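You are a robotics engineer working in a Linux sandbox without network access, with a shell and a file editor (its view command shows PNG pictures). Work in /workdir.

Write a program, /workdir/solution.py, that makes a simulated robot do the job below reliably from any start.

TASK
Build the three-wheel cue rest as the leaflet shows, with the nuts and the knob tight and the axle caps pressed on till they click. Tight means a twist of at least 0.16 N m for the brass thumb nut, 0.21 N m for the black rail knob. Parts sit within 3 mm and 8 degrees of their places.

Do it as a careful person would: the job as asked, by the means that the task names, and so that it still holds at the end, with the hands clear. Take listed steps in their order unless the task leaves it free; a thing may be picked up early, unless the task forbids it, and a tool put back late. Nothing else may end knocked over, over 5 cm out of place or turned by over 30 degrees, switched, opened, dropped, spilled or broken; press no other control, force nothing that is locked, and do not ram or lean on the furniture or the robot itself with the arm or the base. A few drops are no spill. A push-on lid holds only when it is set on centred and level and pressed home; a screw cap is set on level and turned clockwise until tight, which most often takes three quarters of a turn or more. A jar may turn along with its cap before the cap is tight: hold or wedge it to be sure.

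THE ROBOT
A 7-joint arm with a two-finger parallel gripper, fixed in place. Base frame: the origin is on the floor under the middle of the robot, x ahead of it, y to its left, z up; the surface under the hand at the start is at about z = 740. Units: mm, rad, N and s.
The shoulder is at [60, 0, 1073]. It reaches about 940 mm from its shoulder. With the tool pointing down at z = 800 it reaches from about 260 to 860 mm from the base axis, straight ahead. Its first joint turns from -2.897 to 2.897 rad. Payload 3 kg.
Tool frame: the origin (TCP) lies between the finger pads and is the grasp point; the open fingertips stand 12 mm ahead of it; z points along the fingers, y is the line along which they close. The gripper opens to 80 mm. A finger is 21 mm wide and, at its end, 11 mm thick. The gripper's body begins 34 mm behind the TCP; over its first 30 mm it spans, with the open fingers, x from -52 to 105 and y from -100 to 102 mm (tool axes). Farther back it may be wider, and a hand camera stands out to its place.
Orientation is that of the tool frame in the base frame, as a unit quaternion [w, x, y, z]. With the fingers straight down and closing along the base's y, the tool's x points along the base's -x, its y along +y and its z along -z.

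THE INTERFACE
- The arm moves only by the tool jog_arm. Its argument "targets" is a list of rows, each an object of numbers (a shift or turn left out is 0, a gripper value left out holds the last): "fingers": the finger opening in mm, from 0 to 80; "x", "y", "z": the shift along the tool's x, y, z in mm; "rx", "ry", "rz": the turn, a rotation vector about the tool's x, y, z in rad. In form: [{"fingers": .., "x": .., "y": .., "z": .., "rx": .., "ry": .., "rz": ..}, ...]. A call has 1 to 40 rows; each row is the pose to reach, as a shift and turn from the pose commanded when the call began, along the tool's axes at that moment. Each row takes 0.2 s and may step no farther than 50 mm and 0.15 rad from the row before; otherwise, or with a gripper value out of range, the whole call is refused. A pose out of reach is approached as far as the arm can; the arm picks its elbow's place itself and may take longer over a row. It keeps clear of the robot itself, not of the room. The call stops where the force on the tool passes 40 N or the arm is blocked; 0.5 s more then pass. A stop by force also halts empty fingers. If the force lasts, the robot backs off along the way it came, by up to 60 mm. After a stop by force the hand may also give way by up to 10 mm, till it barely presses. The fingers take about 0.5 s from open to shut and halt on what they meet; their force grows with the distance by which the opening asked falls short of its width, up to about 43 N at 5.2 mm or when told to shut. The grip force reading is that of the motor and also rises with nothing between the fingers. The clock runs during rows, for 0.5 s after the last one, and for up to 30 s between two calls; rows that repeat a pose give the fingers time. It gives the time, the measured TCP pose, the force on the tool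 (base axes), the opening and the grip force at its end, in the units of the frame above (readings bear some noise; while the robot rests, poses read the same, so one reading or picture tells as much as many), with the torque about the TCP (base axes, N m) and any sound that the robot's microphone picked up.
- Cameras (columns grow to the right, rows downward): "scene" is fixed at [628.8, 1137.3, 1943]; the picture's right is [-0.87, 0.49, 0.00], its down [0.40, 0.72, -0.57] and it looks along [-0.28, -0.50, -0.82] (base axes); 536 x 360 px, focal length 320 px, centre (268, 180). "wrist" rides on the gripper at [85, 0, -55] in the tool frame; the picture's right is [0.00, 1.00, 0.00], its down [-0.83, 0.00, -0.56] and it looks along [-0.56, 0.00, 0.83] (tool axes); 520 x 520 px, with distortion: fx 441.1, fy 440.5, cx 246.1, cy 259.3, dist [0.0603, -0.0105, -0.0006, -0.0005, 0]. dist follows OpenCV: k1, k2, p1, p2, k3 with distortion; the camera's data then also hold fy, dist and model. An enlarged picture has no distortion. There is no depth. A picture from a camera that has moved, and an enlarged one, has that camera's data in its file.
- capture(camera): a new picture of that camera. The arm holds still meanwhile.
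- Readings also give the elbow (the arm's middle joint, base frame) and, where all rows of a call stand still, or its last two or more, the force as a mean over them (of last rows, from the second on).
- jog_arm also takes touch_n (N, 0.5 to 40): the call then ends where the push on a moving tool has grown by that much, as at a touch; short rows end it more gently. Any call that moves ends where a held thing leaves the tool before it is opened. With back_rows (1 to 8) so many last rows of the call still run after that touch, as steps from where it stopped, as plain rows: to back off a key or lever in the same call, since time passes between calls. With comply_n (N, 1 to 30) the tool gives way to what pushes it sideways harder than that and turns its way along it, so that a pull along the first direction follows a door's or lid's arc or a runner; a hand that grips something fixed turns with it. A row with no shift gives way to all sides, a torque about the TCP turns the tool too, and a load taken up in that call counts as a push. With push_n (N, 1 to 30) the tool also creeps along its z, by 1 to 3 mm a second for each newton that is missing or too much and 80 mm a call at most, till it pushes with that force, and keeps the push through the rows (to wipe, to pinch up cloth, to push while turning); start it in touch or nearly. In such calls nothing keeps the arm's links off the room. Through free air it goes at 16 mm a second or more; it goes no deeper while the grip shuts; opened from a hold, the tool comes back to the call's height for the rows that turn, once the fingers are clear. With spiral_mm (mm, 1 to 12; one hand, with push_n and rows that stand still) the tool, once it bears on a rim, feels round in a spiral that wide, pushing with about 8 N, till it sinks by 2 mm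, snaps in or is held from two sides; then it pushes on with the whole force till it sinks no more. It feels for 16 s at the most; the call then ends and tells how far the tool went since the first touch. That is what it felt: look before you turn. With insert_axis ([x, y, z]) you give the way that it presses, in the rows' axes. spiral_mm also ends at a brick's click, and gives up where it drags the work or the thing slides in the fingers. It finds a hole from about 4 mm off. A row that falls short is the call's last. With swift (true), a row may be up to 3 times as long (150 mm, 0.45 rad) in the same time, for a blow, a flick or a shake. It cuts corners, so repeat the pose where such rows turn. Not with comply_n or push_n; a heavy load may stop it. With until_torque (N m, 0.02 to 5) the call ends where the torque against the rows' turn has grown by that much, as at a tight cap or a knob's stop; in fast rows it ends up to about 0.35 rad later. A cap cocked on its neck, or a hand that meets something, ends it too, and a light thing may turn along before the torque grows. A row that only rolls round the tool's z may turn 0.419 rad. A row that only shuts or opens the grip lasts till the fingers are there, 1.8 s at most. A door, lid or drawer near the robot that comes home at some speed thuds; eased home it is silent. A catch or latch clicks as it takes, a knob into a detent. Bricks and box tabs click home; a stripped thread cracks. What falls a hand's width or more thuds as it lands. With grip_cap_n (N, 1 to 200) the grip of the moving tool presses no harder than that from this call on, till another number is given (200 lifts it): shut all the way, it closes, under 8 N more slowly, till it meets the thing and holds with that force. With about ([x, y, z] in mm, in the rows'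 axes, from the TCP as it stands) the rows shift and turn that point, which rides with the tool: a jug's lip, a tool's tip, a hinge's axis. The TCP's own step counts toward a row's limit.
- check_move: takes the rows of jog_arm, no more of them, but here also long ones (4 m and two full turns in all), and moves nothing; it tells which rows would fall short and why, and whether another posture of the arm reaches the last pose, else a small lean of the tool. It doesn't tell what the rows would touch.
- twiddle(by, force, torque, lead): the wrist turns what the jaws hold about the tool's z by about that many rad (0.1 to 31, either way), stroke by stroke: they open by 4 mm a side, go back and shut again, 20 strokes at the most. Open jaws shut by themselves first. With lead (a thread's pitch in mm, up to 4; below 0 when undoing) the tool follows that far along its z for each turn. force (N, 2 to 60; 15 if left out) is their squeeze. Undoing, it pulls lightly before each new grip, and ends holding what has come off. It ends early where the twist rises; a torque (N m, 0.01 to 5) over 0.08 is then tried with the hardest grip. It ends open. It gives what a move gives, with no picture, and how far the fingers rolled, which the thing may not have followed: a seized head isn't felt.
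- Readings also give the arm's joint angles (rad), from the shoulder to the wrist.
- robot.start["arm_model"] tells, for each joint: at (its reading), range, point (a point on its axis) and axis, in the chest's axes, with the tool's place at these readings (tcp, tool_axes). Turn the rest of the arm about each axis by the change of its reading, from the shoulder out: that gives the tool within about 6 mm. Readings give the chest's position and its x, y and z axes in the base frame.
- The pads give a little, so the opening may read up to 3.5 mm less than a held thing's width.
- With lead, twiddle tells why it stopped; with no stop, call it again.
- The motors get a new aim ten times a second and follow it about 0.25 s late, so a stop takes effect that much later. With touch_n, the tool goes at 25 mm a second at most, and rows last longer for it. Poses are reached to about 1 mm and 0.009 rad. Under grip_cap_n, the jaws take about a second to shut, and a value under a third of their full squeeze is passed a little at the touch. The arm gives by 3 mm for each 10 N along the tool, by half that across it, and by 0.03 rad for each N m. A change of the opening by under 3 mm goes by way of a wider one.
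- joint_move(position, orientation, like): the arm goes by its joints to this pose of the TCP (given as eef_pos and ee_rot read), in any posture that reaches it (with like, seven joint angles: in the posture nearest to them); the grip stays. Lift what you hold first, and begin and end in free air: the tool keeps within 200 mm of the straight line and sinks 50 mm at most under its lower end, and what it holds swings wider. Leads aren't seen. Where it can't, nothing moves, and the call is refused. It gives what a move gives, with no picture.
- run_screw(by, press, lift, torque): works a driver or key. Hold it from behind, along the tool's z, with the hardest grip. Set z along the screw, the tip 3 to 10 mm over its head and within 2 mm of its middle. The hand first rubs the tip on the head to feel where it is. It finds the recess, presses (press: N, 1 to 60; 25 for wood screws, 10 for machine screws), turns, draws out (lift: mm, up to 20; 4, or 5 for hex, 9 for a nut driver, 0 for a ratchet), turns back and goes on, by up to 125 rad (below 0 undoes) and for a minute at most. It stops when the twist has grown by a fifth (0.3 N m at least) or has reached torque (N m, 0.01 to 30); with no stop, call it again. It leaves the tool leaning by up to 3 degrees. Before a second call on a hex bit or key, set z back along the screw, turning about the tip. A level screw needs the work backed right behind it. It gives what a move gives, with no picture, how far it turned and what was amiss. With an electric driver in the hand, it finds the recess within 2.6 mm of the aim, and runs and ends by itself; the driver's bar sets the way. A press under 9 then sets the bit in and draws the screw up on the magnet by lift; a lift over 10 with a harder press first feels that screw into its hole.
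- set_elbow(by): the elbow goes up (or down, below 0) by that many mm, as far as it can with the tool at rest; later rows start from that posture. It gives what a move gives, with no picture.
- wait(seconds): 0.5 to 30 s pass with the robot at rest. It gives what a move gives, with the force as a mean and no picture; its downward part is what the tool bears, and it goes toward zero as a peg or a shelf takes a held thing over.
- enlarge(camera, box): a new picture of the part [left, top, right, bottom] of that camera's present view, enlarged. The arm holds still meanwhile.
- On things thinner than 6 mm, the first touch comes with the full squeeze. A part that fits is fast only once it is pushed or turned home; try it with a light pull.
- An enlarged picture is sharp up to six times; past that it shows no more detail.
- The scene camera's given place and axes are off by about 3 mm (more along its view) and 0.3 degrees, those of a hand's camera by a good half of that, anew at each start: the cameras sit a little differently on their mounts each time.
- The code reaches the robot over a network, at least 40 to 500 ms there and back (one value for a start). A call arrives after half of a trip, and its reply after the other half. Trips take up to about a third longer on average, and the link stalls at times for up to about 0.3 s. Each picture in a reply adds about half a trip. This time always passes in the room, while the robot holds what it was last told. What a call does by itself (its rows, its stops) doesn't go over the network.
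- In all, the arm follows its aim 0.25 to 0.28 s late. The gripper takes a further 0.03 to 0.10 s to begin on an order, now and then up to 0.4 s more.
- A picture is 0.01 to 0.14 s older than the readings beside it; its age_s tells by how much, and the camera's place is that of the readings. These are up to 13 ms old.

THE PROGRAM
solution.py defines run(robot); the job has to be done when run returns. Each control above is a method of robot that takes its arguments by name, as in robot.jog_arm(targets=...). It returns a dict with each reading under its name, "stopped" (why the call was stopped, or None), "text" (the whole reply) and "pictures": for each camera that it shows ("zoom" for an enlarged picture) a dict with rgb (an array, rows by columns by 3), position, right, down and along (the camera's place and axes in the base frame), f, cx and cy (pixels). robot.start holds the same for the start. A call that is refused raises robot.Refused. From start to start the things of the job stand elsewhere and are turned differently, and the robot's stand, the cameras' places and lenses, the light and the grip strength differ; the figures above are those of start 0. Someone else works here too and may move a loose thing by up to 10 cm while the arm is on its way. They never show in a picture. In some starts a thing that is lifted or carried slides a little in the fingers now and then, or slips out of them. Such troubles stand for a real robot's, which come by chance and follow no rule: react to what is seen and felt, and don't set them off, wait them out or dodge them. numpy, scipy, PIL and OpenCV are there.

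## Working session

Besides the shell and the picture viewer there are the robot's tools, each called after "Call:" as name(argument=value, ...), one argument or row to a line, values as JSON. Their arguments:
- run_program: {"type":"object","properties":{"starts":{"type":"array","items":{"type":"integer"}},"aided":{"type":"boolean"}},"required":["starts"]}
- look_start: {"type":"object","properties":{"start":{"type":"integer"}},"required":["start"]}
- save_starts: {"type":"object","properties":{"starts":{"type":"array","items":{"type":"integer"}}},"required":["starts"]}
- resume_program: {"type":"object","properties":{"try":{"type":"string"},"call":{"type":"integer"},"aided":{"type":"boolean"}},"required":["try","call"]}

Start 0 reads:
clock: 0.0
eef_pos: [386.7, -254.2, 1055.0]
ee_rot: [0.0, 0.0, 1.0, 0.0]
wrist_force: [0.3, -0.4, -0.1]
moment: [-0.03, 0.01, 0.01]
grip_width: 80.1
gripper_force: 0.1
joint angles: [0.244, -0.585, -0.838, 2.496, -0.475, 1.11, -0.279]
elbow: [-49.0, -92.2, 1366.4]
chest position: [0.0, 0.1, 1073.1]
chest axes: [[1.0, 0.0, 0.0], [0.0, 1.0, 0.0], [0.0, 0.0, 1.0]]
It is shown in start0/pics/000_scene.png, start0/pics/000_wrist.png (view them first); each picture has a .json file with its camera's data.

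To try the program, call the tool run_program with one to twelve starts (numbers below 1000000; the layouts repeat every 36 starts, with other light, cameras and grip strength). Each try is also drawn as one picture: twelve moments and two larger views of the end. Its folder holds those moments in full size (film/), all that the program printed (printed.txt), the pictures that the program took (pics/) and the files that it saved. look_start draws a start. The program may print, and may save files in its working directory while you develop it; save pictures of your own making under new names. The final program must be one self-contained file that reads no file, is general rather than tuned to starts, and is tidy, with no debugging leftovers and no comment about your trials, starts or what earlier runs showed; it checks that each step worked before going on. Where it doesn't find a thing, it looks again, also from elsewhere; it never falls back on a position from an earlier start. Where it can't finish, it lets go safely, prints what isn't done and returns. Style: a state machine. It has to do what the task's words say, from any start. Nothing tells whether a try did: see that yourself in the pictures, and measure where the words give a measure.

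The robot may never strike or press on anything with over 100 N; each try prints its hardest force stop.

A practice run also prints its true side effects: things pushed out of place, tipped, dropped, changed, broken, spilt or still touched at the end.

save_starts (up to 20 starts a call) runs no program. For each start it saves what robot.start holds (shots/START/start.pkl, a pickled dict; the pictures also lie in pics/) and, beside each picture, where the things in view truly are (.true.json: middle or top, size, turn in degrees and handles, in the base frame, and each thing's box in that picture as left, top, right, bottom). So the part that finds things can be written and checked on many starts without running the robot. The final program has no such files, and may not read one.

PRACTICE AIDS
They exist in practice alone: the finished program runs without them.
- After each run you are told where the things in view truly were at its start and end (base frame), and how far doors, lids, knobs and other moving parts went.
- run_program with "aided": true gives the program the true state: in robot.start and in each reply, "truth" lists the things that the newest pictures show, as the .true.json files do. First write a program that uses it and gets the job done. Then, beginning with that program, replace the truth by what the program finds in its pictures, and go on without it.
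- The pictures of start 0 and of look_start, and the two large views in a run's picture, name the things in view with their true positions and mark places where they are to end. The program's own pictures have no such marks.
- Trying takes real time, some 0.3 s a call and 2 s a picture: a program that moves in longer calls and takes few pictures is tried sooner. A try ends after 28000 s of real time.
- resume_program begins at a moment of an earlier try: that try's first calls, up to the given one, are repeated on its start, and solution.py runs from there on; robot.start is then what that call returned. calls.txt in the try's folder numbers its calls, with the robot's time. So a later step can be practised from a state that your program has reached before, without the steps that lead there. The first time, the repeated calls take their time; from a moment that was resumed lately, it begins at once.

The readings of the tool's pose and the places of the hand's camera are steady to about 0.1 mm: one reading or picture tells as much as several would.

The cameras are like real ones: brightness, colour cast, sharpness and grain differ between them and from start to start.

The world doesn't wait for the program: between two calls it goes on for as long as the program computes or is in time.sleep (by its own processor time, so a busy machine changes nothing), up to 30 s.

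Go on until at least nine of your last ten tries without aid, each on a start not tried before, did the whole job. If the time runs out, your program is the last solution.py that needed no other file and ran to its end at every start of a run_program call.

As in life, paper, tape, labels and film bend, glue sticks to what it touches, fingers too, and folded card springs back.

```bash
cd /workdir; ls -laR . | head -50; cat start0/pics/*.json; nproc; free -g; python3 -c "import cv2, scipy, numpy; print(cv2.__version__, scipy.__version__, numpy.__version__)"; pip list 2>/dev/null
```

```text
.:
total 16
drwxr-xr-x  4 agent agent 4096 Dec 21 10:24 .
drwxr-xr-x 22 root  root  4096 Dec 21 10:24 ..
drwxr-xr-x  2 agent agent 4096 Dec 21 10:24 pics
drwxr-xr-x  3 agent agent 4096 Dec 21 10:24 start0

./pics:
total 8
drwxr-xr-x 2 agent agent 4096 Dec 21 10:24 .
drwxr-xr-x 4 agent agent 4096 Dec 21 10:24 ..

./start0:
total 12
drwxr-xr-x 3 agent agent 4096 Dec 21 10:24 .
drwxr-xr-x 4 agent agent 4096 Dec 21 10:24 ..
drwxr-xr-x 2 agent agent 4096 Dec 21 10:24 pics

./start0/pics:
total 676
drwxr-xr-x 2 agent agent   4096 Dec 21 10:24 .
drwxr-xr-x 3 agent agent   4096 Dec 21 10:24 ..
-rw-r--r-- 1 agent agent    196 Jan  1  1970 000_scene.json
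-rw-r--r-- 1 agent agent 307198 Jan  1  1970 000_scene.png
-rw-r--r-- 1 agent agent    276 Jan  1  1970 000_wrist.json
-rw-r--r-- 1 agent agent 364820 Jan  1  1970 000_wrist.png
{"position": [628.8, 1137.3, 1943.0], "right": [-0.873, 0.4878, 0.0], "down": [0.4016, 0.7188, -0.5675], "along": [-0.2768, -0.4954, -0.8234], "f": 319.6, "cx": 268.0, "cy": 180.0, "age_s": 0.027}{"position": [301.7, -254.8, 1110.6], "right": [0.0024, 1.0, -0.0002], "down": [0.8273, -0.0019, 0.5618], "along": [0.5618, -0.0016, -0.8273], "f": 441.1, "cx": 246.1, "cy": 259.3, "fy": 440.5, "dist": [0.0603, -0.0105, -0.0006, -0.0005, 0], "model": "radial", "age_s": 0.045}2
               total        used        free      shared  buff/cache   available
Mem:               3           0           3           0           0           3
Swap:              0           0           0
4.12.0 1.16.1 2.3.5
```

View /workdir/start0/pics/000_scene.png

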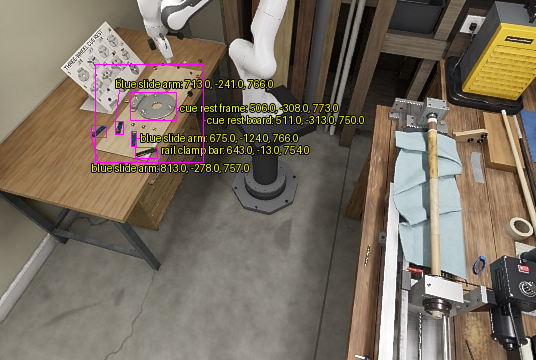

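View /workdir/start0/pics/000_wrist.png

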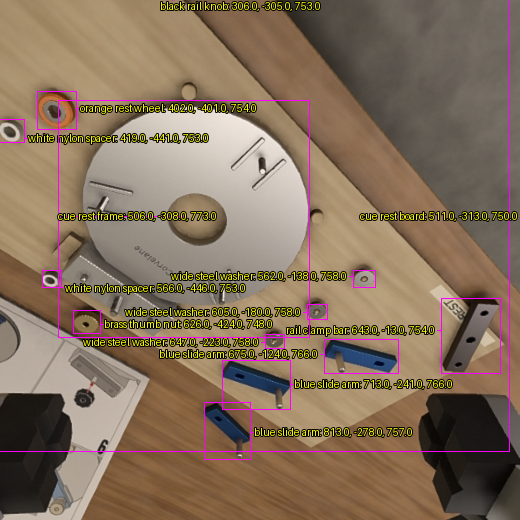

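Call:
save_starts(
  starts=[0,1,2,3,4,5,6,7,8,9,10,11,12,13,14,15,16,17,18,19],
)

```text
shots/0: start.pkl, pics/000_scene.true.json, pics/000_wrist.true.json
shots/1: start.pkl, pics/000_scene.true.json, pics/000_wrist.true.json
shots/2: start.pkl, pics/000_scene.true.json, pics/000_wrist.true.json
shots/3: start.pkl, pics/000_scene.true.json, pics/000_wrist.true.json
shots/4: start.pkl, pics/000_scene.true.json, pics/000_wrist.true.json
shots/5: start.pkl, pics/000_scene.true.json, pics/000_wrist.true.json
shots/6: start.pkl, pics/000_scene.true.json, pics/000_wrist.true.json
shots/7: start.pkl, pics/000_scene.true.json, pics/000_wrist.true.json
shots/8: start.pkl, pics/000_scene.true.json, pics/000_wrist.true.json
shots/9: start.pkl, pics/000_scene.true.json, pics/000_wrist.true.json
shots/10: start.pkl, pics/000_scene.true.json, pics/000_wrist.true.json
shots/11: start.pkl, pics/000_scene.true.json, pics/000_wrist.true.json
shots/12: start.pkl, pics/000_scene.true.json, pics/000_wrist.true.json
shots/13: start.pkl, pics/000_scene.true.json, pics/000_wrist.true.json
shots/14: start.pkl, pics/000_scene.true.json, pics/000_wrist.true.json
shots/15: start.pkl, pics/000_scene.true.json, pics/000_wrist.true.json
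shots/16: start.pkl, pics/000_scene.true.json, pics/000_wrist.true.json
shots/17: start.pkl, pics/000_scene.true.json, pics/000_wrist.true.json
shots/18: start.pkl, pics/000_scene.true.json, pics/000_wrist.true.json
shots/19: start.pkl, pics/000_scene.true.json, pics/000_wrist.true.json
```

Call:
look_start(
  start=1,
)

```text
clock: 0.0
eef_pos: [60.5, 476.0, 1031.4]
ee_rot: [0.0, 0.0, 1.0, 0.0]
wrist_force: [0.7, -1.1, -0.1]
moment: [-0.01, 0.01, -0.02]
grip_width: 80.1
gripper_force: 0.1
joint angles: [1.066, -0.188, 0.49, 2.367, 0.11, 0.944, 1.487]
elbow: [30.9, 29.9, 1397.2]
chest position: [-0.1, 0.0, 1073.0]
chest axes: [[1.0, 0.0002, 0.0], [-0.0002, 1.0, 0.0], [0.0, 0.0, 1.0]]
pictures: runs/002_start1/pics/000_scene.png, runs/002_start1/pics/000_wrist.png
```

```bash
cd /workdir; ls -R shots/0 runs; cat shots/0/pics/000_wrist.true.json; echo; cat shots/0/pics/000_scene.true.json; python3 -c "
import pickle
d=pickle.load(open('shots/0/start.pkl','rb'))
for k,v in d.items():
    if k=='pictures':
        for c,p in v.items(): print(c,{a:(b if a!='rgb' else b.shape) for a,b in p.items()})
    else: print(k,repr(v))
"
```

```text
runs:
002_start1

runs/002_start1:
pics

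runs/002_start1/pics:
000_scene.json
000_scene.png
000_wrist.json
000_wrist.png

shots/0:
pics
start.pkl

shots/0/pics:
000_scene.json
000_scene.png
000_scene.true.json
000_wrist.json
000_wrist.png
000_wrist.true.json
{"time_s": 0.0, "things": [{"name": "blue slide arm", "centre": [813.0, -278.0, 757.0], "size": [80.0, 20.0, 35.0], "yaw": -147.0, "tilt": 0, "foot_top_z": [740.0, 775.0], "box": [204, 402, 250, 459]}, {"name": "wide steel washer", "centre": [562.0, -138.0, 758.0], "size": [19.0, 19.0, 2.0], "yaw": -135.0, "tilt": 0, "foot_top_z": [757.0, 759.0], "box": [353, 270, 375, 287]}, {"name": "white nylon spacer", "centre": [419.0, -441.0, 753.0], "size": [14.0, 14.0, 8.0], "yaw": -141.0, "tilt": 0, "foot_top_z": [749.0, 757.0], "box": [-1, 119, 24, 142]}, {"name": "blue slide arm", "centre": [675.0, -124.0, 766.0], "size": [80.0, 20.0, 35.0], "yaw": 71.0, "tilt": 0, "foot_top_z": [749.0, 784.0], "box": [324, 339, 398, 373]}, {"name": "wide steel washer", "centre": [605.0, -180.0, 758.0], "size": [19.0, 19.0, 2.0], "yaw": -135.0, "tilt": 0, "foot_top_z": [757.0, 759.0], "box": [307, 304, 327, 319]}, {"name": "blue slide arm", "centre": [713.0, -241.0, 766.0], "size": [80.0, 20.0, 35.0], "yaw": -116.0, "tilt": 0, "foot_top_z": [749.0, 784.0], "box": [222, 360, 290, 409]}, {"name": "wide steel washer", "centre": [647.0, -223.0, 758.0], "size": [19.0, 19.0, 2.0], "yaw": -135.0, "tilt": 0, "foot_top_z": [757.0, 759.0], "box": [265, 334, 284, 348]}, {"name": "white nylon spacer", "centre": [566.0, -446.0, 753.0], "size": [14.0, 14.0, 8.0], "yaw": 13.0, "tilt": 0, "foot_top_z": [749.0, 757.0], "box": [42, 270, 61, 287]}, {"name": "orange rest wheel", "centre": [402.0, -401.0, 754.0], "size": [25.0, 25.0, 10.0], "yaw": -7.0, "tilt": 0, "foot_top_z": [749.0, 759.0], "box":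 [37, 91, 76, 129]}, {"name": "rail clamp bar", "centre": [643.0, -13.0, 754.0], "size": [100.0, 22.0, 10.0], "yaw": 175.0, "tilt": 0, "foot_top_z": [749.0, 759.0], "box": [441, 298, 500, 373]}, {"name": "brass thumb nut", "centre": [626.0, -424.0, 748.0], "size": [25.0, 25.0, 15.0], "yaw": -50.0, "tilt": 0, "foot_top_z": [740.0, 755.0], "box": [73, 310, 100, 333]}, {"name": "black rail knob", "centre": [306.0, -305.0, 753.0], "size": [33.0, 33.0, 19.0], "yaw": 140.0, "tilt": 42, "foot_top_z": [735.0, 771.0], "box": [160, -18, 184, -12]}, {"name": "cue rest frame", "centre": [506.0, -308.0, 773.0], "size": [198.0, 227.0, 49.0], "yaw": -135.0, "tilt": 0, "foot_top_z": [749.0, 798.0], "box": [58, 100, 309, 337]}, {"name": "cue rest board", "centre": [511.0, -313.0, 750.0], "size": [700.0, 280.0, 20.0], "yaw": -135.0, "tilt": 0, "foot_top_z": [740.0, 760.0], "box": [-36, -23, 509, 451]}]}
{"time_s": 0.0, "things": [{"name": "blue slide arm", "centre": [813.0, -278.0, 757.0], "size": [80.0, 20.0, 35.0], "yaw": -147.0, "tilt": 0, "foot_top_z": [740.0, 775.0], "box": [91, 125, 106, 137]}, {"name": "wide steel washer", "centre": [562.0, -138.0, 758.0], "size": [19.0, 19.0, 2.0], "yaw": -135.0, "tilt": 0, "foot_top_z": [757.0, 759.0]}, {"name": "white nylon spacer", "centre": [419.0, -441.0, 753.0], "size": [14.0, 14.0, 8.0], "yaw": -141.0, "tilt": 0, "foot_top_z": [749.0, 757.0]}, {"name": "blue slide arm", "centre": [675.0, -124.0, 766.0], "size": [80.0, 20.0, 35.0], "yaw": 71.0, "tilt": 0, "foot_top_z": [749.0, 784.0], "box": [131, 131, 136, 146]}, {"name": "wide steel washer", "centre": [605.0, -180.0, 758.0], "size": [19.0, 19.0, 2.0], "yaw": -135.0, "tilt": 0, "foot_top_z": [757.0, 759.0]}, {"name": "blue slide arm", "centre": [713.0, -241.0, 766.0], "size": [80.0, 20.0, 35.0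], "yaw": -116.0, "tilt": 0, "foot_top_z": [749.0, 784.0], "box": [115, 121, 123, 134]}, {"name": "wide steel washer", "centre": [647.0, -223.0, 758.0], "size": [19.0, 19.0, 2.0], "yaw": -135.0, "tilt": 0, "foot_top_z": [757.0, 759.0]}, {"name": "white nylon spacer", "centre": [566.0, -446.0, 753.0], "size": [14.0, 14.0, 8.0], "yaw": 13.0, "tilt": 0, "foot_top_z": [749.0, 757.0]}, {"name": "orange rest wheel", "centre": [402.0, -401.0, 754.0], "size": [25.0, 25.0, 10.0], "yaw": -7.0, "tilt": 0, "foot_top_z": [749.0, 759.0]}, {"name": "rail clamp bar", "centre": [643.0, -13.0, 754.0], "size": [100.0, 22.0, 10.0], "yaw": 175.0, "tilt": 0, "foot_top_z": [749.0, 759.0], "box": [135, 147, 157, 158]}, {"name": "brass thumb nut", "centre": [626.0, -424.0, 748.0], "size": [25.0, 25.0, 15.0], "yaw": -50.0, "tilt": 0, "foot_top_z": [740.0, 755.0]}, {"name": "black rail knob", "centre": [306.0, -305.0, 753.0], "size": [33.0, 33.0, 19.0], "yaw": 140.0, "tilt": 42, "foot_top_z": [735.0, 771.0]}, {"name": "cue rest frame", "centre": [506.0, -308.0, 773.0], "size": [198.0, 227.0, 49.0], "yaw": -135.0, "tilt": 0, "foot_top_z": [749.0, 798.0], "box": [130, 92, 176, 120]}, {"name": "cue rest board", "centre": [511.0, -313.0, 750.0], "size": [700.0, 280.0, 20.0], "yaw": -135.0, "tilt": 0, "foot_top_z": [740.0, 760.0], "box": [95, 64, 203, 162]}]}stopped None
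text 'clock: 0.0\neef_pos: [386.7, -254.2, 1055.0]\nee_rot: [0.0, 0.0, 1.0, 0.0]\nwrist_force: [0.3, -0.4, -0.1]\nmoment: [-0.03, 0.01, 0.01]\ngrip_width: 80.1\ngripper_force: 0.1\njoint angles: [0.244, -0.585, -0.838, 2.496, -0.475, 1.11, -0.279]\nelbow: [-49.0, -92.2, 1366.4]\nchest position: [0.0, 0.1, 1073.1]\nchest axes: [[1.0, 0.0, 0.0], [0.0, 1.0, 0.0], [0.0, 0.0, 1.0]]'
clock 0.0
eef_pos [386.7, -254.2, 1055.0]
ee_rot [0.0, 0.0, 1.0, 0.0]
wrist_force [0.3, -0.4, -0.1]
moment [-0.03, 0.01, 0.01]
grip_width 80.1
gripper_force 0.1
joint angles [0.244, -0.585, -0.838, 2.496, -0.475, 1.11, -0.279]
elbow [-49.0, -92.2, 1366.4]
chest position [0.0, 0.1, 1073.1]
chest axes [[1.0, 0.0, 0.0], [0.0, 1.0, 0.0], [0.0, 0.0, 1.0]]
scene {'position': array([ 628.8, 1137.3, 1943. ]), 'right': array([-0.873 ,  0.4878,  0.    ]), 'down': array([ 0.4016,  0.7188, -0.5675]), 'along': array([-0.2768, -0.4954, -0.8234]), 'f': 319.6, 'cx': 268.0, 'cy': 180.0, 'age_s': 0.027, 'rgb': (360, 536, 3)}
wrist {'position': array([ 301.7, -254.8, 1110.6]), 'right': array([ 2.4e-03,  1.0e+00, -2.0e-04]), 'down': array([ 0.8273, -0.0019,  0.5618]), 'along': array([ 0.5618, -0.0016, -0.8273]), 'f': 441.1, 'cx': 246.1, 'cy': 259.3, 'fy': 440.5, 'dist': array([ 0.0603, -0.0105, -0.0006, -0.0005,  0.    ]), 'model': 'radial', 'age_s': 0.045, 'rgb': (520, 520, 3)}
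arm_model {'at': [0.24417, -0.58469, -0.83793, 2.49669, -0.4749, 1.11055, -0.27838], 'range': [[-2.86234, 2.86234], [-1.72788, 1.72788], [-2.86234, 2.86234], [0.10472, 3.03687], [-2.86234, 2.86234], [-0.57596, 3.12414], [-3.64774, 2.07694]], 'point': [[60.0, 0.0, 0.0], [60.0, 0.0, 0.0], [-109.2, -42.2, 263.5], [-49.8, -90.5, 294.0], [302.0, -230.2, 189.0], [302.0, -230.2, 189.0], [386.6, -254.3, 82.0]], 'axis': [[0.0, 0.0, 1.0], [-0.2417, 0.9704, 0.0], [-0.5356, -0.1334, 0.8339], [0.4397, 0.799, 0.4102], [0.8614, -0.2459, -0.4444], [0.2749, 0.9615, 0.0007], [0.0, 0.0008, -1.0]], 'slides': [False, False, False, False, False, False, False], 'tcp': [386.6, -254.3, -18.0], 'tool_axes': [[-1.0, 0.0, 0.0], [0.0, 1.0, 0.0008], [0.0, 0.0008, -1.0]]}
```

View /workdir/runs/002_start1/pics/000_scene.png

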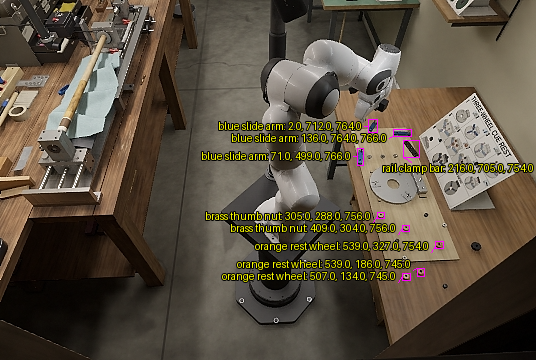

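View /workdir/runs/002_start1/pics/000_wrist.png

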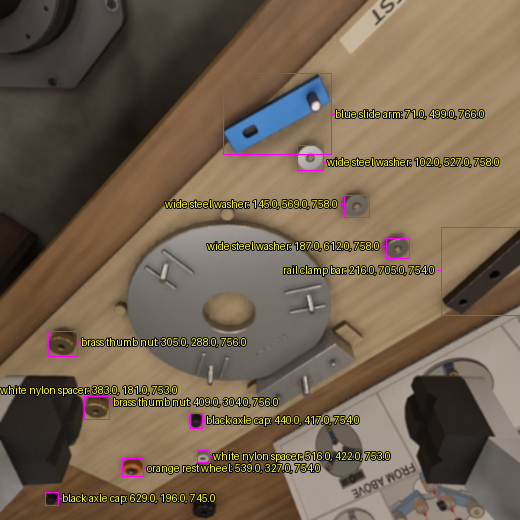

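```bash
cd /workdir; mkdir -p tmp; cat > tmp/mont.py <<'E'
import pickle, numpy as np, cv2, json
ims=[];ims2=[]
for s in range(20):
    d=pickle.load(open(f'shots/{s}/start.pkl','rb'))
    ims.append(d['pictures']['scene']['rgb']);ims2.append(cv2.resize(d['pictures']['wrist']['rgb'],(390,390),interpolation=cv2.INTER_AREA))
    t={}
    for c in('scene','wrist'):
        for th in json.load(open(f'shots/{s}/pics/000_{c}.true.json'))['things']:
            t[(th['name'],tuple(th['centre']))]=th
    print(s,d['eef_pos'],d['ee_rot'],d['joint angles'],d['pictures']['scene']['position'],len(t))
    for k,th in sorted(t.items()):
        if 'cue rest' in k[0]: print('    ',th['name'],th['centre'],th['yaw'],th['size'],th['foot_top_z'])
m=np.vstack([np.hstack(ims[i*3:i*3+3]) for i in range(4)])
cv2.imwrite('tmp/m1.png',m[...,::-1])
m=np.vstack([np.hstack(ims2[i*5:i*5+5]) for i in range(4)])
cv2.imwrite('tmp/m2.png',m[...,::-1])
E
python3 tmp/mont.py
```

```text
0 [386.7, -254.2, 1055.0] [0.0, 0.0, 1.0, 0.0] [0.244, -0.585, -0.838, 2.496, -0.475, 1.11, -0.279] [ 628.8 1137.3 1943. ] 14
     cue rest board [511.0, -313.0, 750.0] -135.0 [700.0, 280.0, 20.0] [740.0, 760.0]
     cue rest frame [506.0, -308.0, 773.0] -135.0 [198.0, 227.0, 49.0] [749.0, 798.0]
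1 [60.5, 476.0, 1031.4] [0.0, 0.0, 1.0, 0.0] [1.066, -0.188, 0.49, 2.367, 0.11, 0.944, 1.487] [ 451.6 -540.2 1946.2] 16
2 [158.9, 450.6, 1040.4] [0.0, 0.001, 1.0, 0.0] [1.346, -0.22, 0.009, 2.4, 0.002, 0.962, 1.354] [-175.1 -730.6 1860.9] 15
3 [417.2, 373.2, 1027.2] [0.0, 0.0, 1.0, 0.0] [0.794, -0.042, 0.012, 2.239, 0.0, 0.944, 0.806] [-1403.    819.1  2039.3] 16
4 [449.8, -95.6, 1011.0] [0.0, 0.0, 1.0, 0.0] [-0.113, -0.368, -0.127, 2.623, -0.059, 0.885, -0.194] [-551.3 1641.5 1901.1] 16
5 [425.4, 233.1, 992.0] [0.0, 0.0, 1.0, 0.0] [0.553, -0.232, 0.014, 2.55, 0.003, 0.824, 0.565] [-834.2  846.9 2060.3] 16
     cue rest board [349.0, 547.0, 750.0] -45.0 [700.0, 280.0, 20.0] [740.0, 760.0]
     cue rest frame [343.0, 541.0, 773.0] -45.0 [198.0, 227.0, 49.0] [749.0, 798.0]
6 [409.2, 260.5, 1051.9] [0.0, 0.0, 1.0, 0.0] [0.609, -0.314, 0.031, 2.461, 0.012, 0.995, 0.632] [-1192.    735.2  2213.6] 16
7 [-52.0, 482.3, 1036.5] [0.0, 0.0, 1.0, 0.0] [0.572, -0.312, 1.175, 2.286, 0.342, 1.005, 1.541] [ 486.4 -461.7 1956.1] 16
8 [209.7, 331.3, 1012.8] [0.0, 0.0, 1.0, 0.0] [1.127, -0.497, 0.019, 2.728, 0.012, 0.911, 1.136] [ 482.3 -364.7 2049.2] 16
     cue rest frame [343.0, 471.0, 773.0] -45.0 [198.0, 227.0, 49.0] [749.0, 798.0]
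9 [211.6, 397.6, 1025.8] [0.0, 0.0, 1.0, 0.0] [1.183, -0.312, 0.023, 2.531, 0.009, 0.922, 1.199] [-1699.8  1137.8  1235. ] 16
10 [347.5, 338.6, 1070.9] [0.0, 0.0, 1.0, 0.0] [1.1, -0.316, -0.22, 2.403, -0.079, 1.049, 0.93] [-1288.2   874.2  2105.2] 16
11 [513.2, 223.5, 994.1] [0.0, 0.0, 1.0, 0.0] [0.447, -0.028, 0.01, 2.316, 0.0, 0.853, 0.457] [-427.7 1797.2 1832.8] 16
     cue rest board [683.0, 190.0, 750.0] -90.0 [700.0, 280.0, 20.0] [740.0, 760.0]
     cue rest frame [676.0, 190.0, 773.0] -90.0 [198.0, 227.0, 49.0] [749.0, 798.0]
12 [447.3, -187.7, 1027.2] [0.0, 0.0, 1.0, 0.0] [0.166, -0.36, -0.602, 2.508, -0.248, 0.949, -0.258] [ 823.  1036.1 2013.6] 12
     cue rest board [617.0, -278.0, 750.0] -135.0 [700.0, 280.0, 20.0] [740.0, 760.0]
     cue rest frame [612.0, -273.0, 773.0] -135.0 [198.0, 227.0, 49.0] [749.0, 798.0]
13 [-57.0, 488.9, 1059.9] [-0.001, 0.0, 1.0, 0.001] [0.866, -0.199, 0.906, 2.238, 0.182, 1.035, 1.667] [ 593.4 -590.1 1755.3] 16
14 [454.1, 294.7, 1029.4] [0.0, 0.0, 1.0, 0.0] [0.635, -0.117, 0.007, 2.318, 0.002, 0.939, 0.641] [-1076.8   648.7  1950.7] 16
     cue rest board [384.0, 582.0, 750.0] -45.0 [700.0, 280.0, 20.0] [740.0, 760.0]
     cue rest frame [379.0, 577.0, 773.0] -45.0 [198.0, 227.0, 49.0] [749.0, 798.0]
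15 [447.9, 269.6, 990.0] [0.0, 0.0, 1.0, 0.0] [0.606, -0.113, 0.0, 2.429, 0.0, 0.827, 0.607] [-1306.7   425.1  1857.9] 15
     cue rest board [278.0, 476.0, 750.0] -45.0 [700.0, 280.0, 20.0] [740.0, 760.0]
     cue rest frame [273.0, 471.0, 773.0] -45.0 [198.0, 227.0, 49.0] [749.0, 798.0]
     cue rest leaflet [541.0, 635.0, 873.0] -51.0 [420.0, 193.0, 265.0] [740.0, 1005.0]
16 [477.9, -162.9, 1058.6] [0.0, 0.0, 1.0, 0.0] [0.106, -0.314, -0.456, 2.409, -0.159, 1.025, -0.246] [-100.2 1132.2 2001. ] 16
17 [452.5, 281.2, 1050.5] [0.0, 0.0, 1.0, 0.0] [0.621, -0.169, 0.0, 2.318, 0.0, 0.993, 0.621] [-1489.8   833.3  1981.6] 16
     cue rest frame [343.0, 541.0, 773.0] -45.0 [198.0, 227.0, 49.0] [749.0, 798.0]
18 [509.5, -41.5, 1092.2] [0.0, 0.0, 1.0, 0.0] [-0.061, -0.305, -0.028, 2.346, -0.009, 1.103, -0.084] [-553.5 1044.1 2070.9] 16
     cue rest board [533.0, 190.0, 750.0] -90.0 [700.0, 280.0, 20.0] [740.0, 760.0]
     cue rest frame [526.0, 190.0, 773.0] -90.0 [198.0, 227.0, 49.0] [749.0, 798.0]
19 [404.4, 268.0, 1071.6] [0.0, 0.0, 1.0, 0.0] [0.625, -0.333, 0.035, 2.426, 0.012, 1.049, 0.651] [-705.6 1336.1 2229. ] 12
     cue rest board [583.0, 190.0, 750.0] -90.0 [700.0, 280.0, 20.0] [740.0, 760.0]
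     cue rest frame [576.0, 190.0, 773.0] -90.0 [198.0, 227.0, 49.0] [749.0, 798.0]
```

View /workdir/tmp/m1.png

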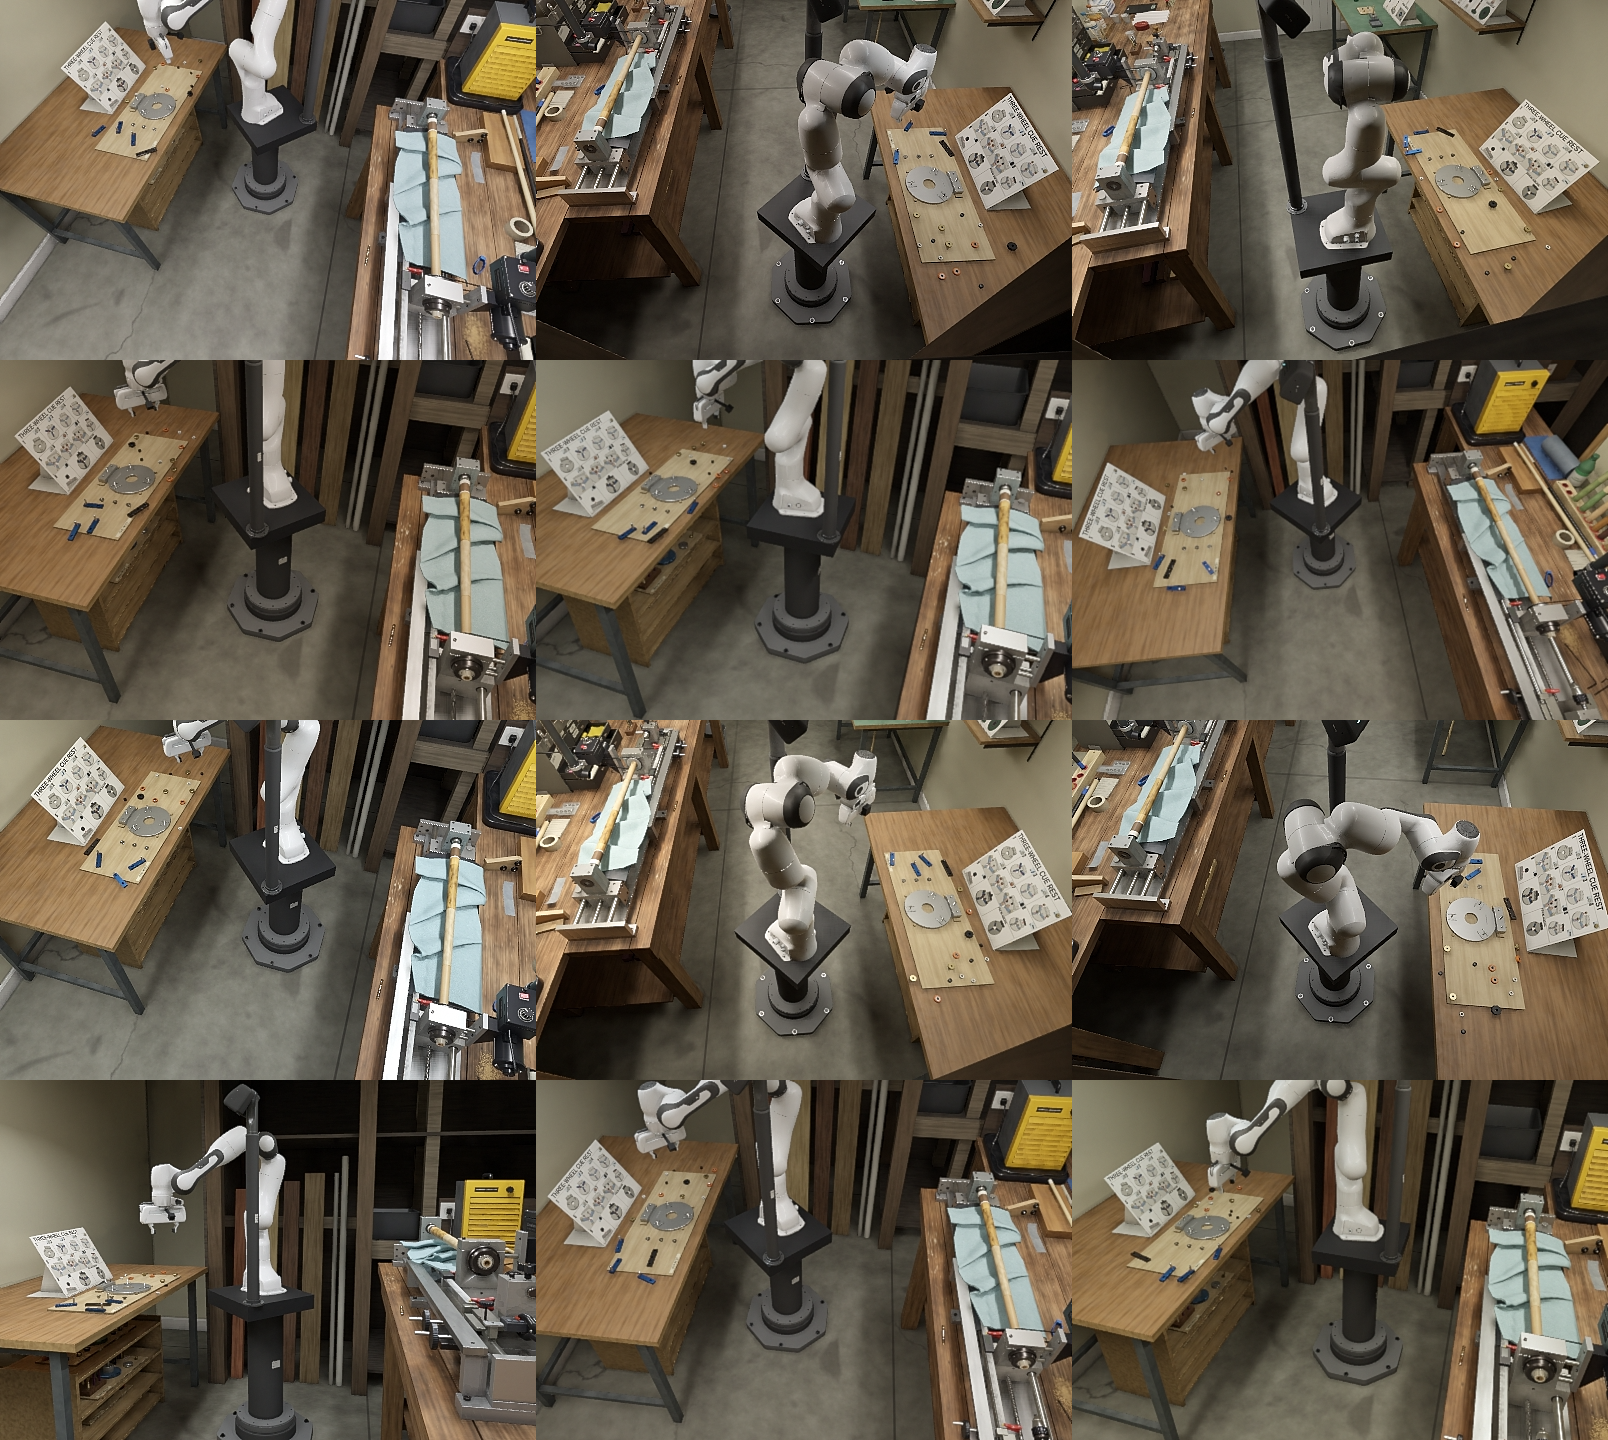

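View /workdir/tmp/m2.png

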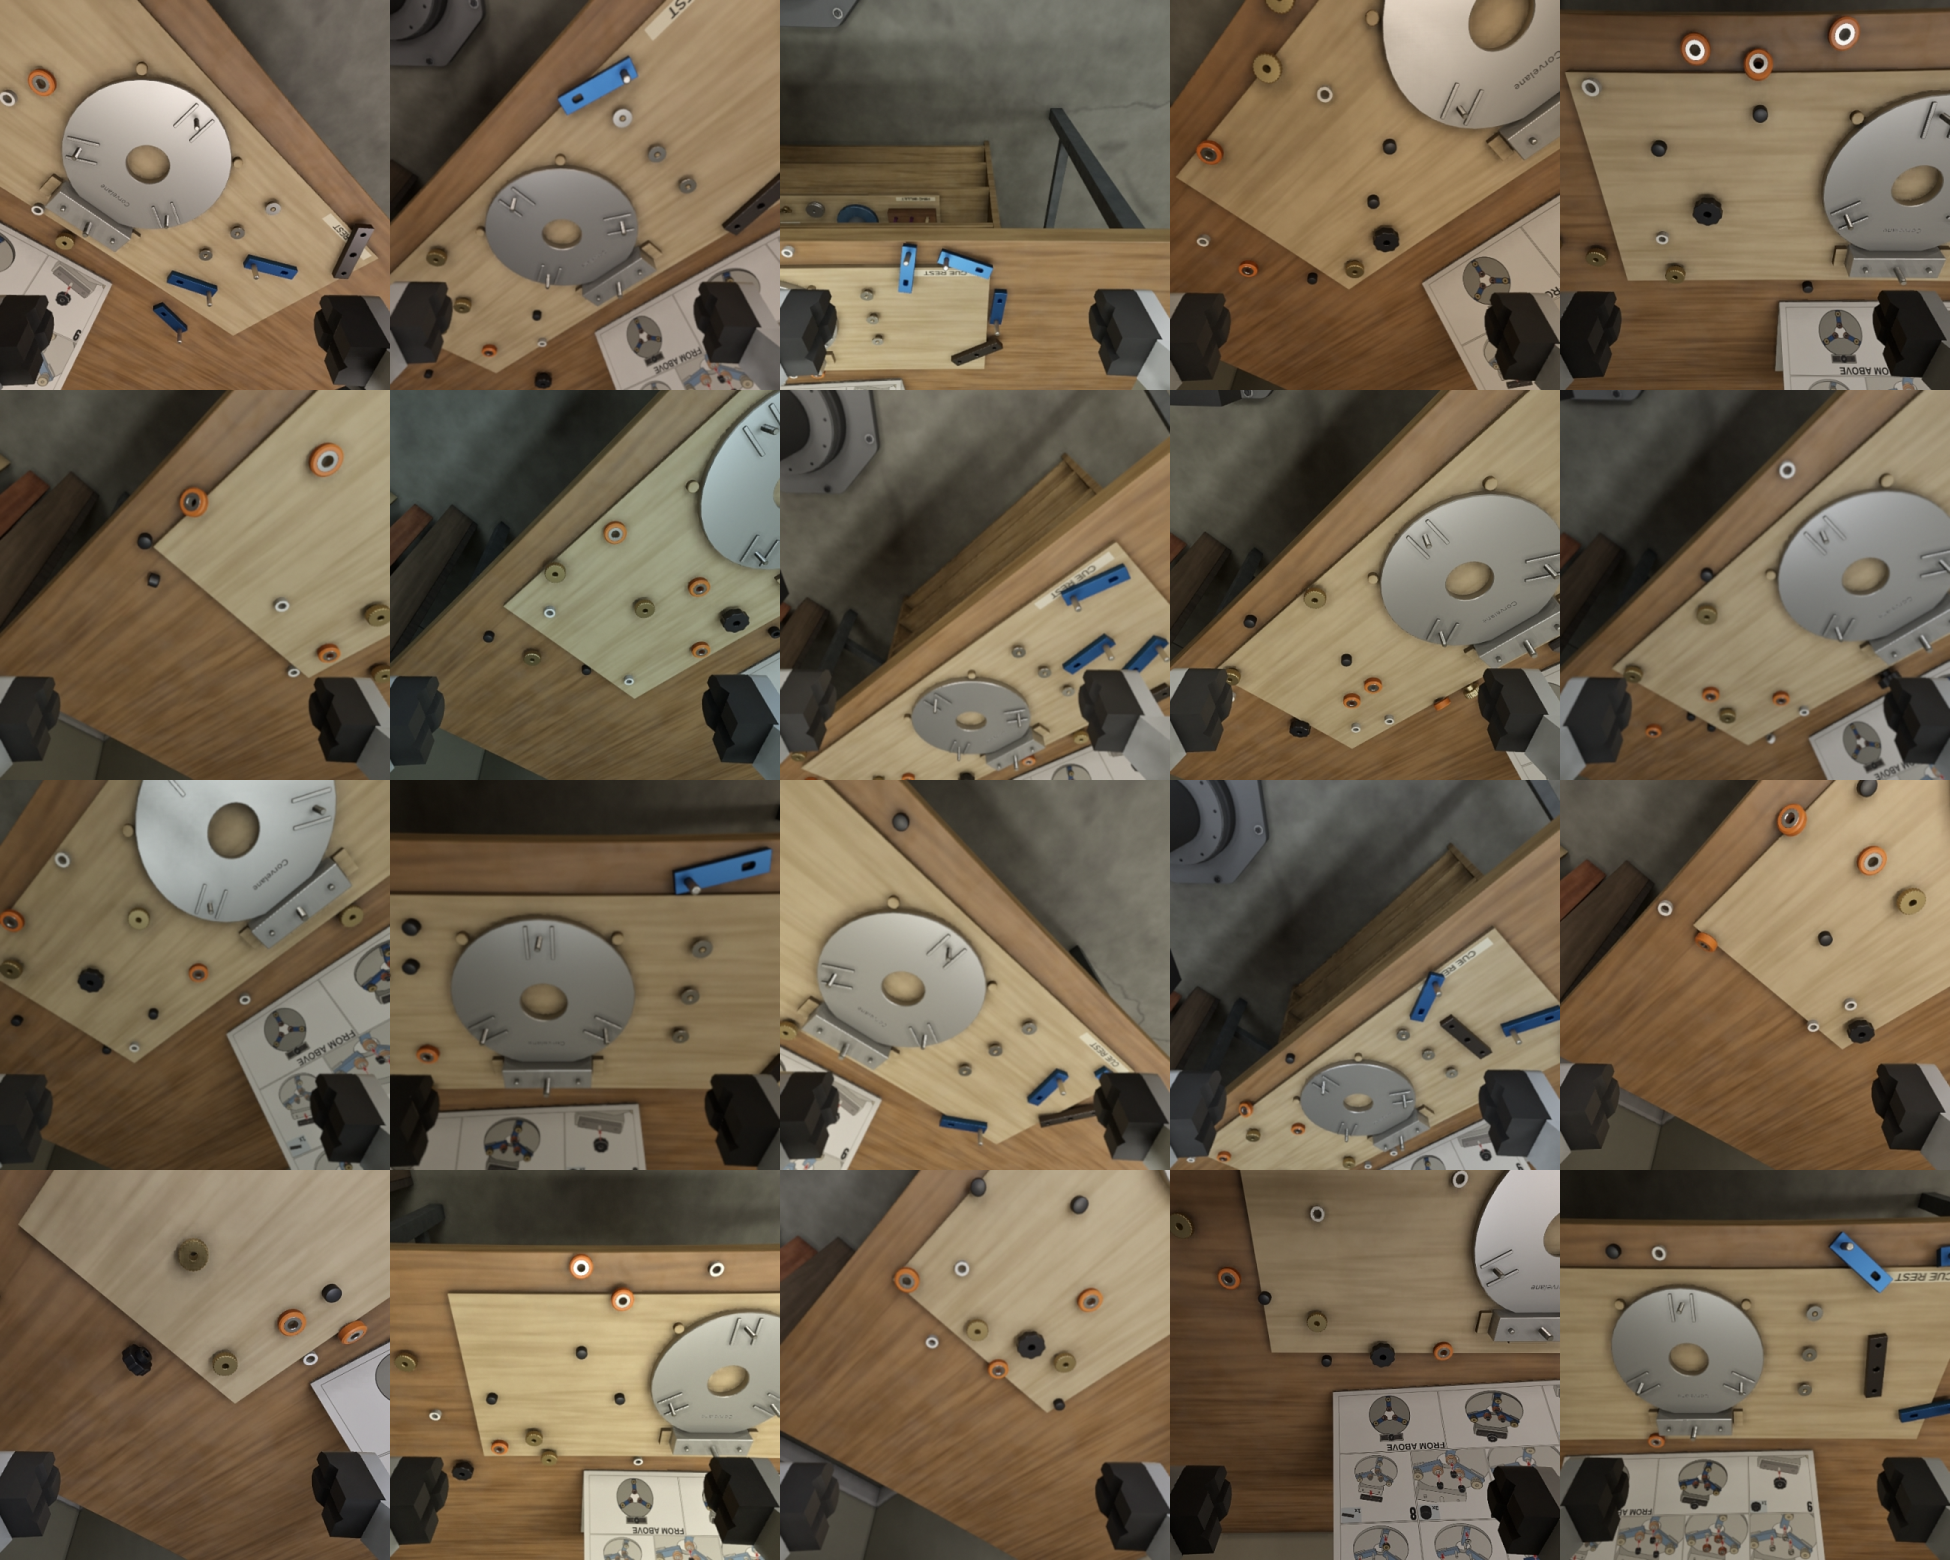

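```bash
cd /workdir; cat > solution.py <<'E'
import numpy as np, cv2, json
from scipy.spatial.transform import Rotation as Rot
def q2R(q): return Rot.from_quat([q[1],q[2],q[3],q[0]]).as_matrix()
def R2q(R):
    q=Rot.from_matrix(R).as_quat(); return [q[3],q[0],q[1],q[2]]
def down(yaw,pitch=0):
    R=np.array([[-1,0,0],[0,1,0],[0,0,-1.]])
    return Rot.from_euler('z',yaw).as_matrix()@R@Rot.from_euler('y',pitch).as_matrix()
class A:
    def __init__(s,robot):
        s.r=robot; s.p=np.array(robot.start['eef_pos']); s.R=q2R(robot.start['ee_rot'])
    def go(s,p,R,**k):
        d=s.R.T@(np.array(p)-s.p); rv=Rot.from_matrix(s.R.T@R).as_rotvec()
        n=int(max(1,np.ceil(np.linalg.norm(d)/45),np.ceil(np.linalg.norm(rv)/.14)))
        rows=[dict(zip(('x','y','z','rx','ry','rz'),map(float,np.r_[d,rv]*(i+1)/n))) for i in range(n)]
        o=s.r.jog_arm(targets=rows,**k); s.p=np.array(p,float); s.R=R
        print(o['text']); print(list(o.keys()), list(o['pictures'].keys()))
        return o
def run(robot):
    a=A(robot)
    print(robot.start['truth'])
    print([m for m in dir(robot) if not m.startswith('_')])
    o=a.go([560,190,1080],down(0,-0.3))
    o=robot.capture(camera='wrist')
    print(o['text']); print(o.get('truth'))
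    o=a.go([600,190,1020],down(0,-0.3))
    o=robot.capture(camera='wrist')
    o=robot.enlarge(camera='wrist',box=[100,100,400,400])
    print(o['text']); print({k:(v if k!='rgb' else v.shape) for k,v in o['pictures']['zoom'].items()})
E
```

```text
(no output)
```

Call:
run_program(
  starts=[18],
  aided=true,
)

```text
start 18: the program ran to its end; ended at 4 s after 5 calls; force stops 0; side effects: none; picture: runs/003_start18/film.png
truly, at the start (base frame, mm): blue slide arm middle [472.0, 430.0, 766.0], turned 88.0 degrees; white nylon spacer middle [440.0, -212.0, 744.0], turned -25.0 degrees; blue slide arm middle [447.0, 533.0, 766.0], turned -14.0 degrees; white nylon spacer middle [492.0, -83.0, 753.0], turned -99.0 degrees; orange rest wheel middle [666.0, 80.0, 754.0], turned -180.0 degrees; blue slide arm middle [704.0, 443.0, 763.0], turned 21.0 degrees; white nylon spacer middle [460.0, 64.0, 753.0], turned -112.0 degrees; orange rest wheel middle [567.0, -197.0, 745.0], turned -46.0 degrees; rail clamp bar middle [649.0, 355.0, 754.0], turned -47.0 degrees; brass thumb nut middle [507.0, -234.0, 748.0], turned 5.0 degrees; brass thumb nut middle [619.0, -91.0, 756.0], turned -95.0 degrees; black axle cap middle [689.0, -83.0, 745.0], turned 177.0 degrees; black axle cap middle [589.0, -155.0, 754.0], turned -123.0 degrees; black rail knob middle [668.0, -4.0, 758.0], turned 28.0 degrees; cue rest frame middle [526.0, 190.0, 773.0], turned -90.0 degrees; cue rest board middle [533.0, 190.0, 750.0], turned -90.0 degrees
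truly, at the end (base frame, mm): blue slide arm middle [472.0, 430.0, 766.0], turned 88.0 degrees; blue slide arm middle [447.0, 533.0, 766.0], turned -14.0 degrees; orange rest wheel middle [666.0, 80.0, 754.0], turned -180.0 degrees; blue slide arm middle [704.0, 443.0, 763.0], turned 21.0 degrees; rail clamp bar middle [649.0, 355.0, 754.0], turned -47.0 degrees; black rail knob middle [668.0, -4.0, 758.0], turned 28.0 degrees; cue rest frame middle [526.0, 190.0, 773.0], turned -90.0 degrees; cue rest board middle [533.0, 190.0, 750.0], turned -90.0 degrees; cue rest leaflet middle [828.0, 140.0, 873.0], turned -86.0 degrees
 'text', 'clock', 'eef_pos', 'ee_rot', 'wrist_force', 'moment', 'grip_width', 'gripper_force', 'joint angles', 'elbow', "joints allow a turn about the tool's z of", 'chest position', 'chest axes', 'truth', 'pictures'] []
taken
[{'name': 'blue slide arm', 'centre': [472.0, 430.0, 766.0], 'size': [80.0, 20.0, 35.0], 'yaw': 88.0, 'tilt': 0, 'foot_top_z': [749.0, 784.0]}, {'name': 'blue slide arm', 'centre': [447.0, 533.0, 766.0], 'size': [80.0, 20.0, 35.0], 'yaw': -14.0, 'tilt': 0, 'foot_top_z': [749.0, 784.0]}, {'name': 'orange rest wheel', 'centre': [666.0, 80.0, 754.0], 'size': [25.0, 25.0, 10.0], 'yaw': -180.0, 'tilt': 0, 'foot_top_z': [749.0, 759.0]}, {'name': 'blue slide arm', 'centre': [704.0, 443.0, 763.0], 'size': [80.0, 20.0, 35.0], 'yaw': 21.0, 'tilt': 7, 'foot_top_z': [740.0, 785.0]}, {'name': 'rail clamp bar', 'centre': [649.0, 355.0, 754.0], 'size': [100.0, 22.0, 10.0], 'yaw': -47.0, 'tilt': 0, 'foot_top_z': [749.0, 759.0]}, {'name': 'black rail knob', 'centre': [668.0, -4.0, 758.0], 'size': [33.0, 33.0, 19.0], 'yaw': 28.0, 'tilt': 0, 'foot_top_z': [749.0, 768.0]}, {'name': 'cue rest frame', 'centre': [526.0, 190.0, 773.0], 'size':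 [198.0, 227.0, 49.0], 'yaw': -90.0, 'tilt': 0, 'foot_top_z': [749.0, 798.0]}, {'name': 'cue rest board', 'centre': [533.0, 190.0, 750.0], 'size': [700.0, 280.0, 20.0], 'yaw': -90.0, 'tilt': 0, 'foot_top_z': [740.0, 760.0]}, {'name': 'cue rest leaflet', 'centre': [828.0, 140.0, 873.0], 'size': [420.0, 193.0, 265.0], 'yaw': -86.0, 'tilt': 0, 'foot_top_z': [740.0, 1005.0]}]
clock: 3.5
eef_pos: [601.2, 191.8, 1021.6]
ee_rot: [0.148, 0.0, 0.989, -0.001]
wrist_force: [-0.1, 0.4, -0.5]
moment: [0.02, 0.0, -0.02]
grip_width: 79.9
gripper_force: 0.0
joint angles: [0.059, 0.024, 0.293, 2.264, -0.201, 0.585, 0.508]
elbow: [145.3, 28.1, 1385.5]
joints allow a turn about the tool's z of: [1.571, -4.014]
chest position: [-0.2, -0.0, 1073.0]
chest axes: [[1.0, 0.0, 0.0001], [0.0, 1.0, 0.0], [-0.0001, 0.0, 1.0]]
['stopped', 'text', 'clock', 'eef_pos', 'ee_rot', 'wrist_force', 'moment', 'grip_width', 'gripper_force', 'joint angles', 'elbow', "joints allow a turn about the tool's z of", 'chest position', 'chest axes', 'truth', 'pictures'] []
1.74 times; it has an f, cx and cy of its own
{'position': array([ 503.6,  191.2, 1049.7]), 'right': array([ 0.0012,  1.    , -0.0021]), 'down': array([0.6263, 0.0009, 0.7796]), 'along': array([ 0.7796, -0.0023, -0.6263]), 'f': 768.6, 'cx': 253.2, 'cy': 275.6, 'age_s': 0.083, 'rgb': (520, 520, 3)}
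```

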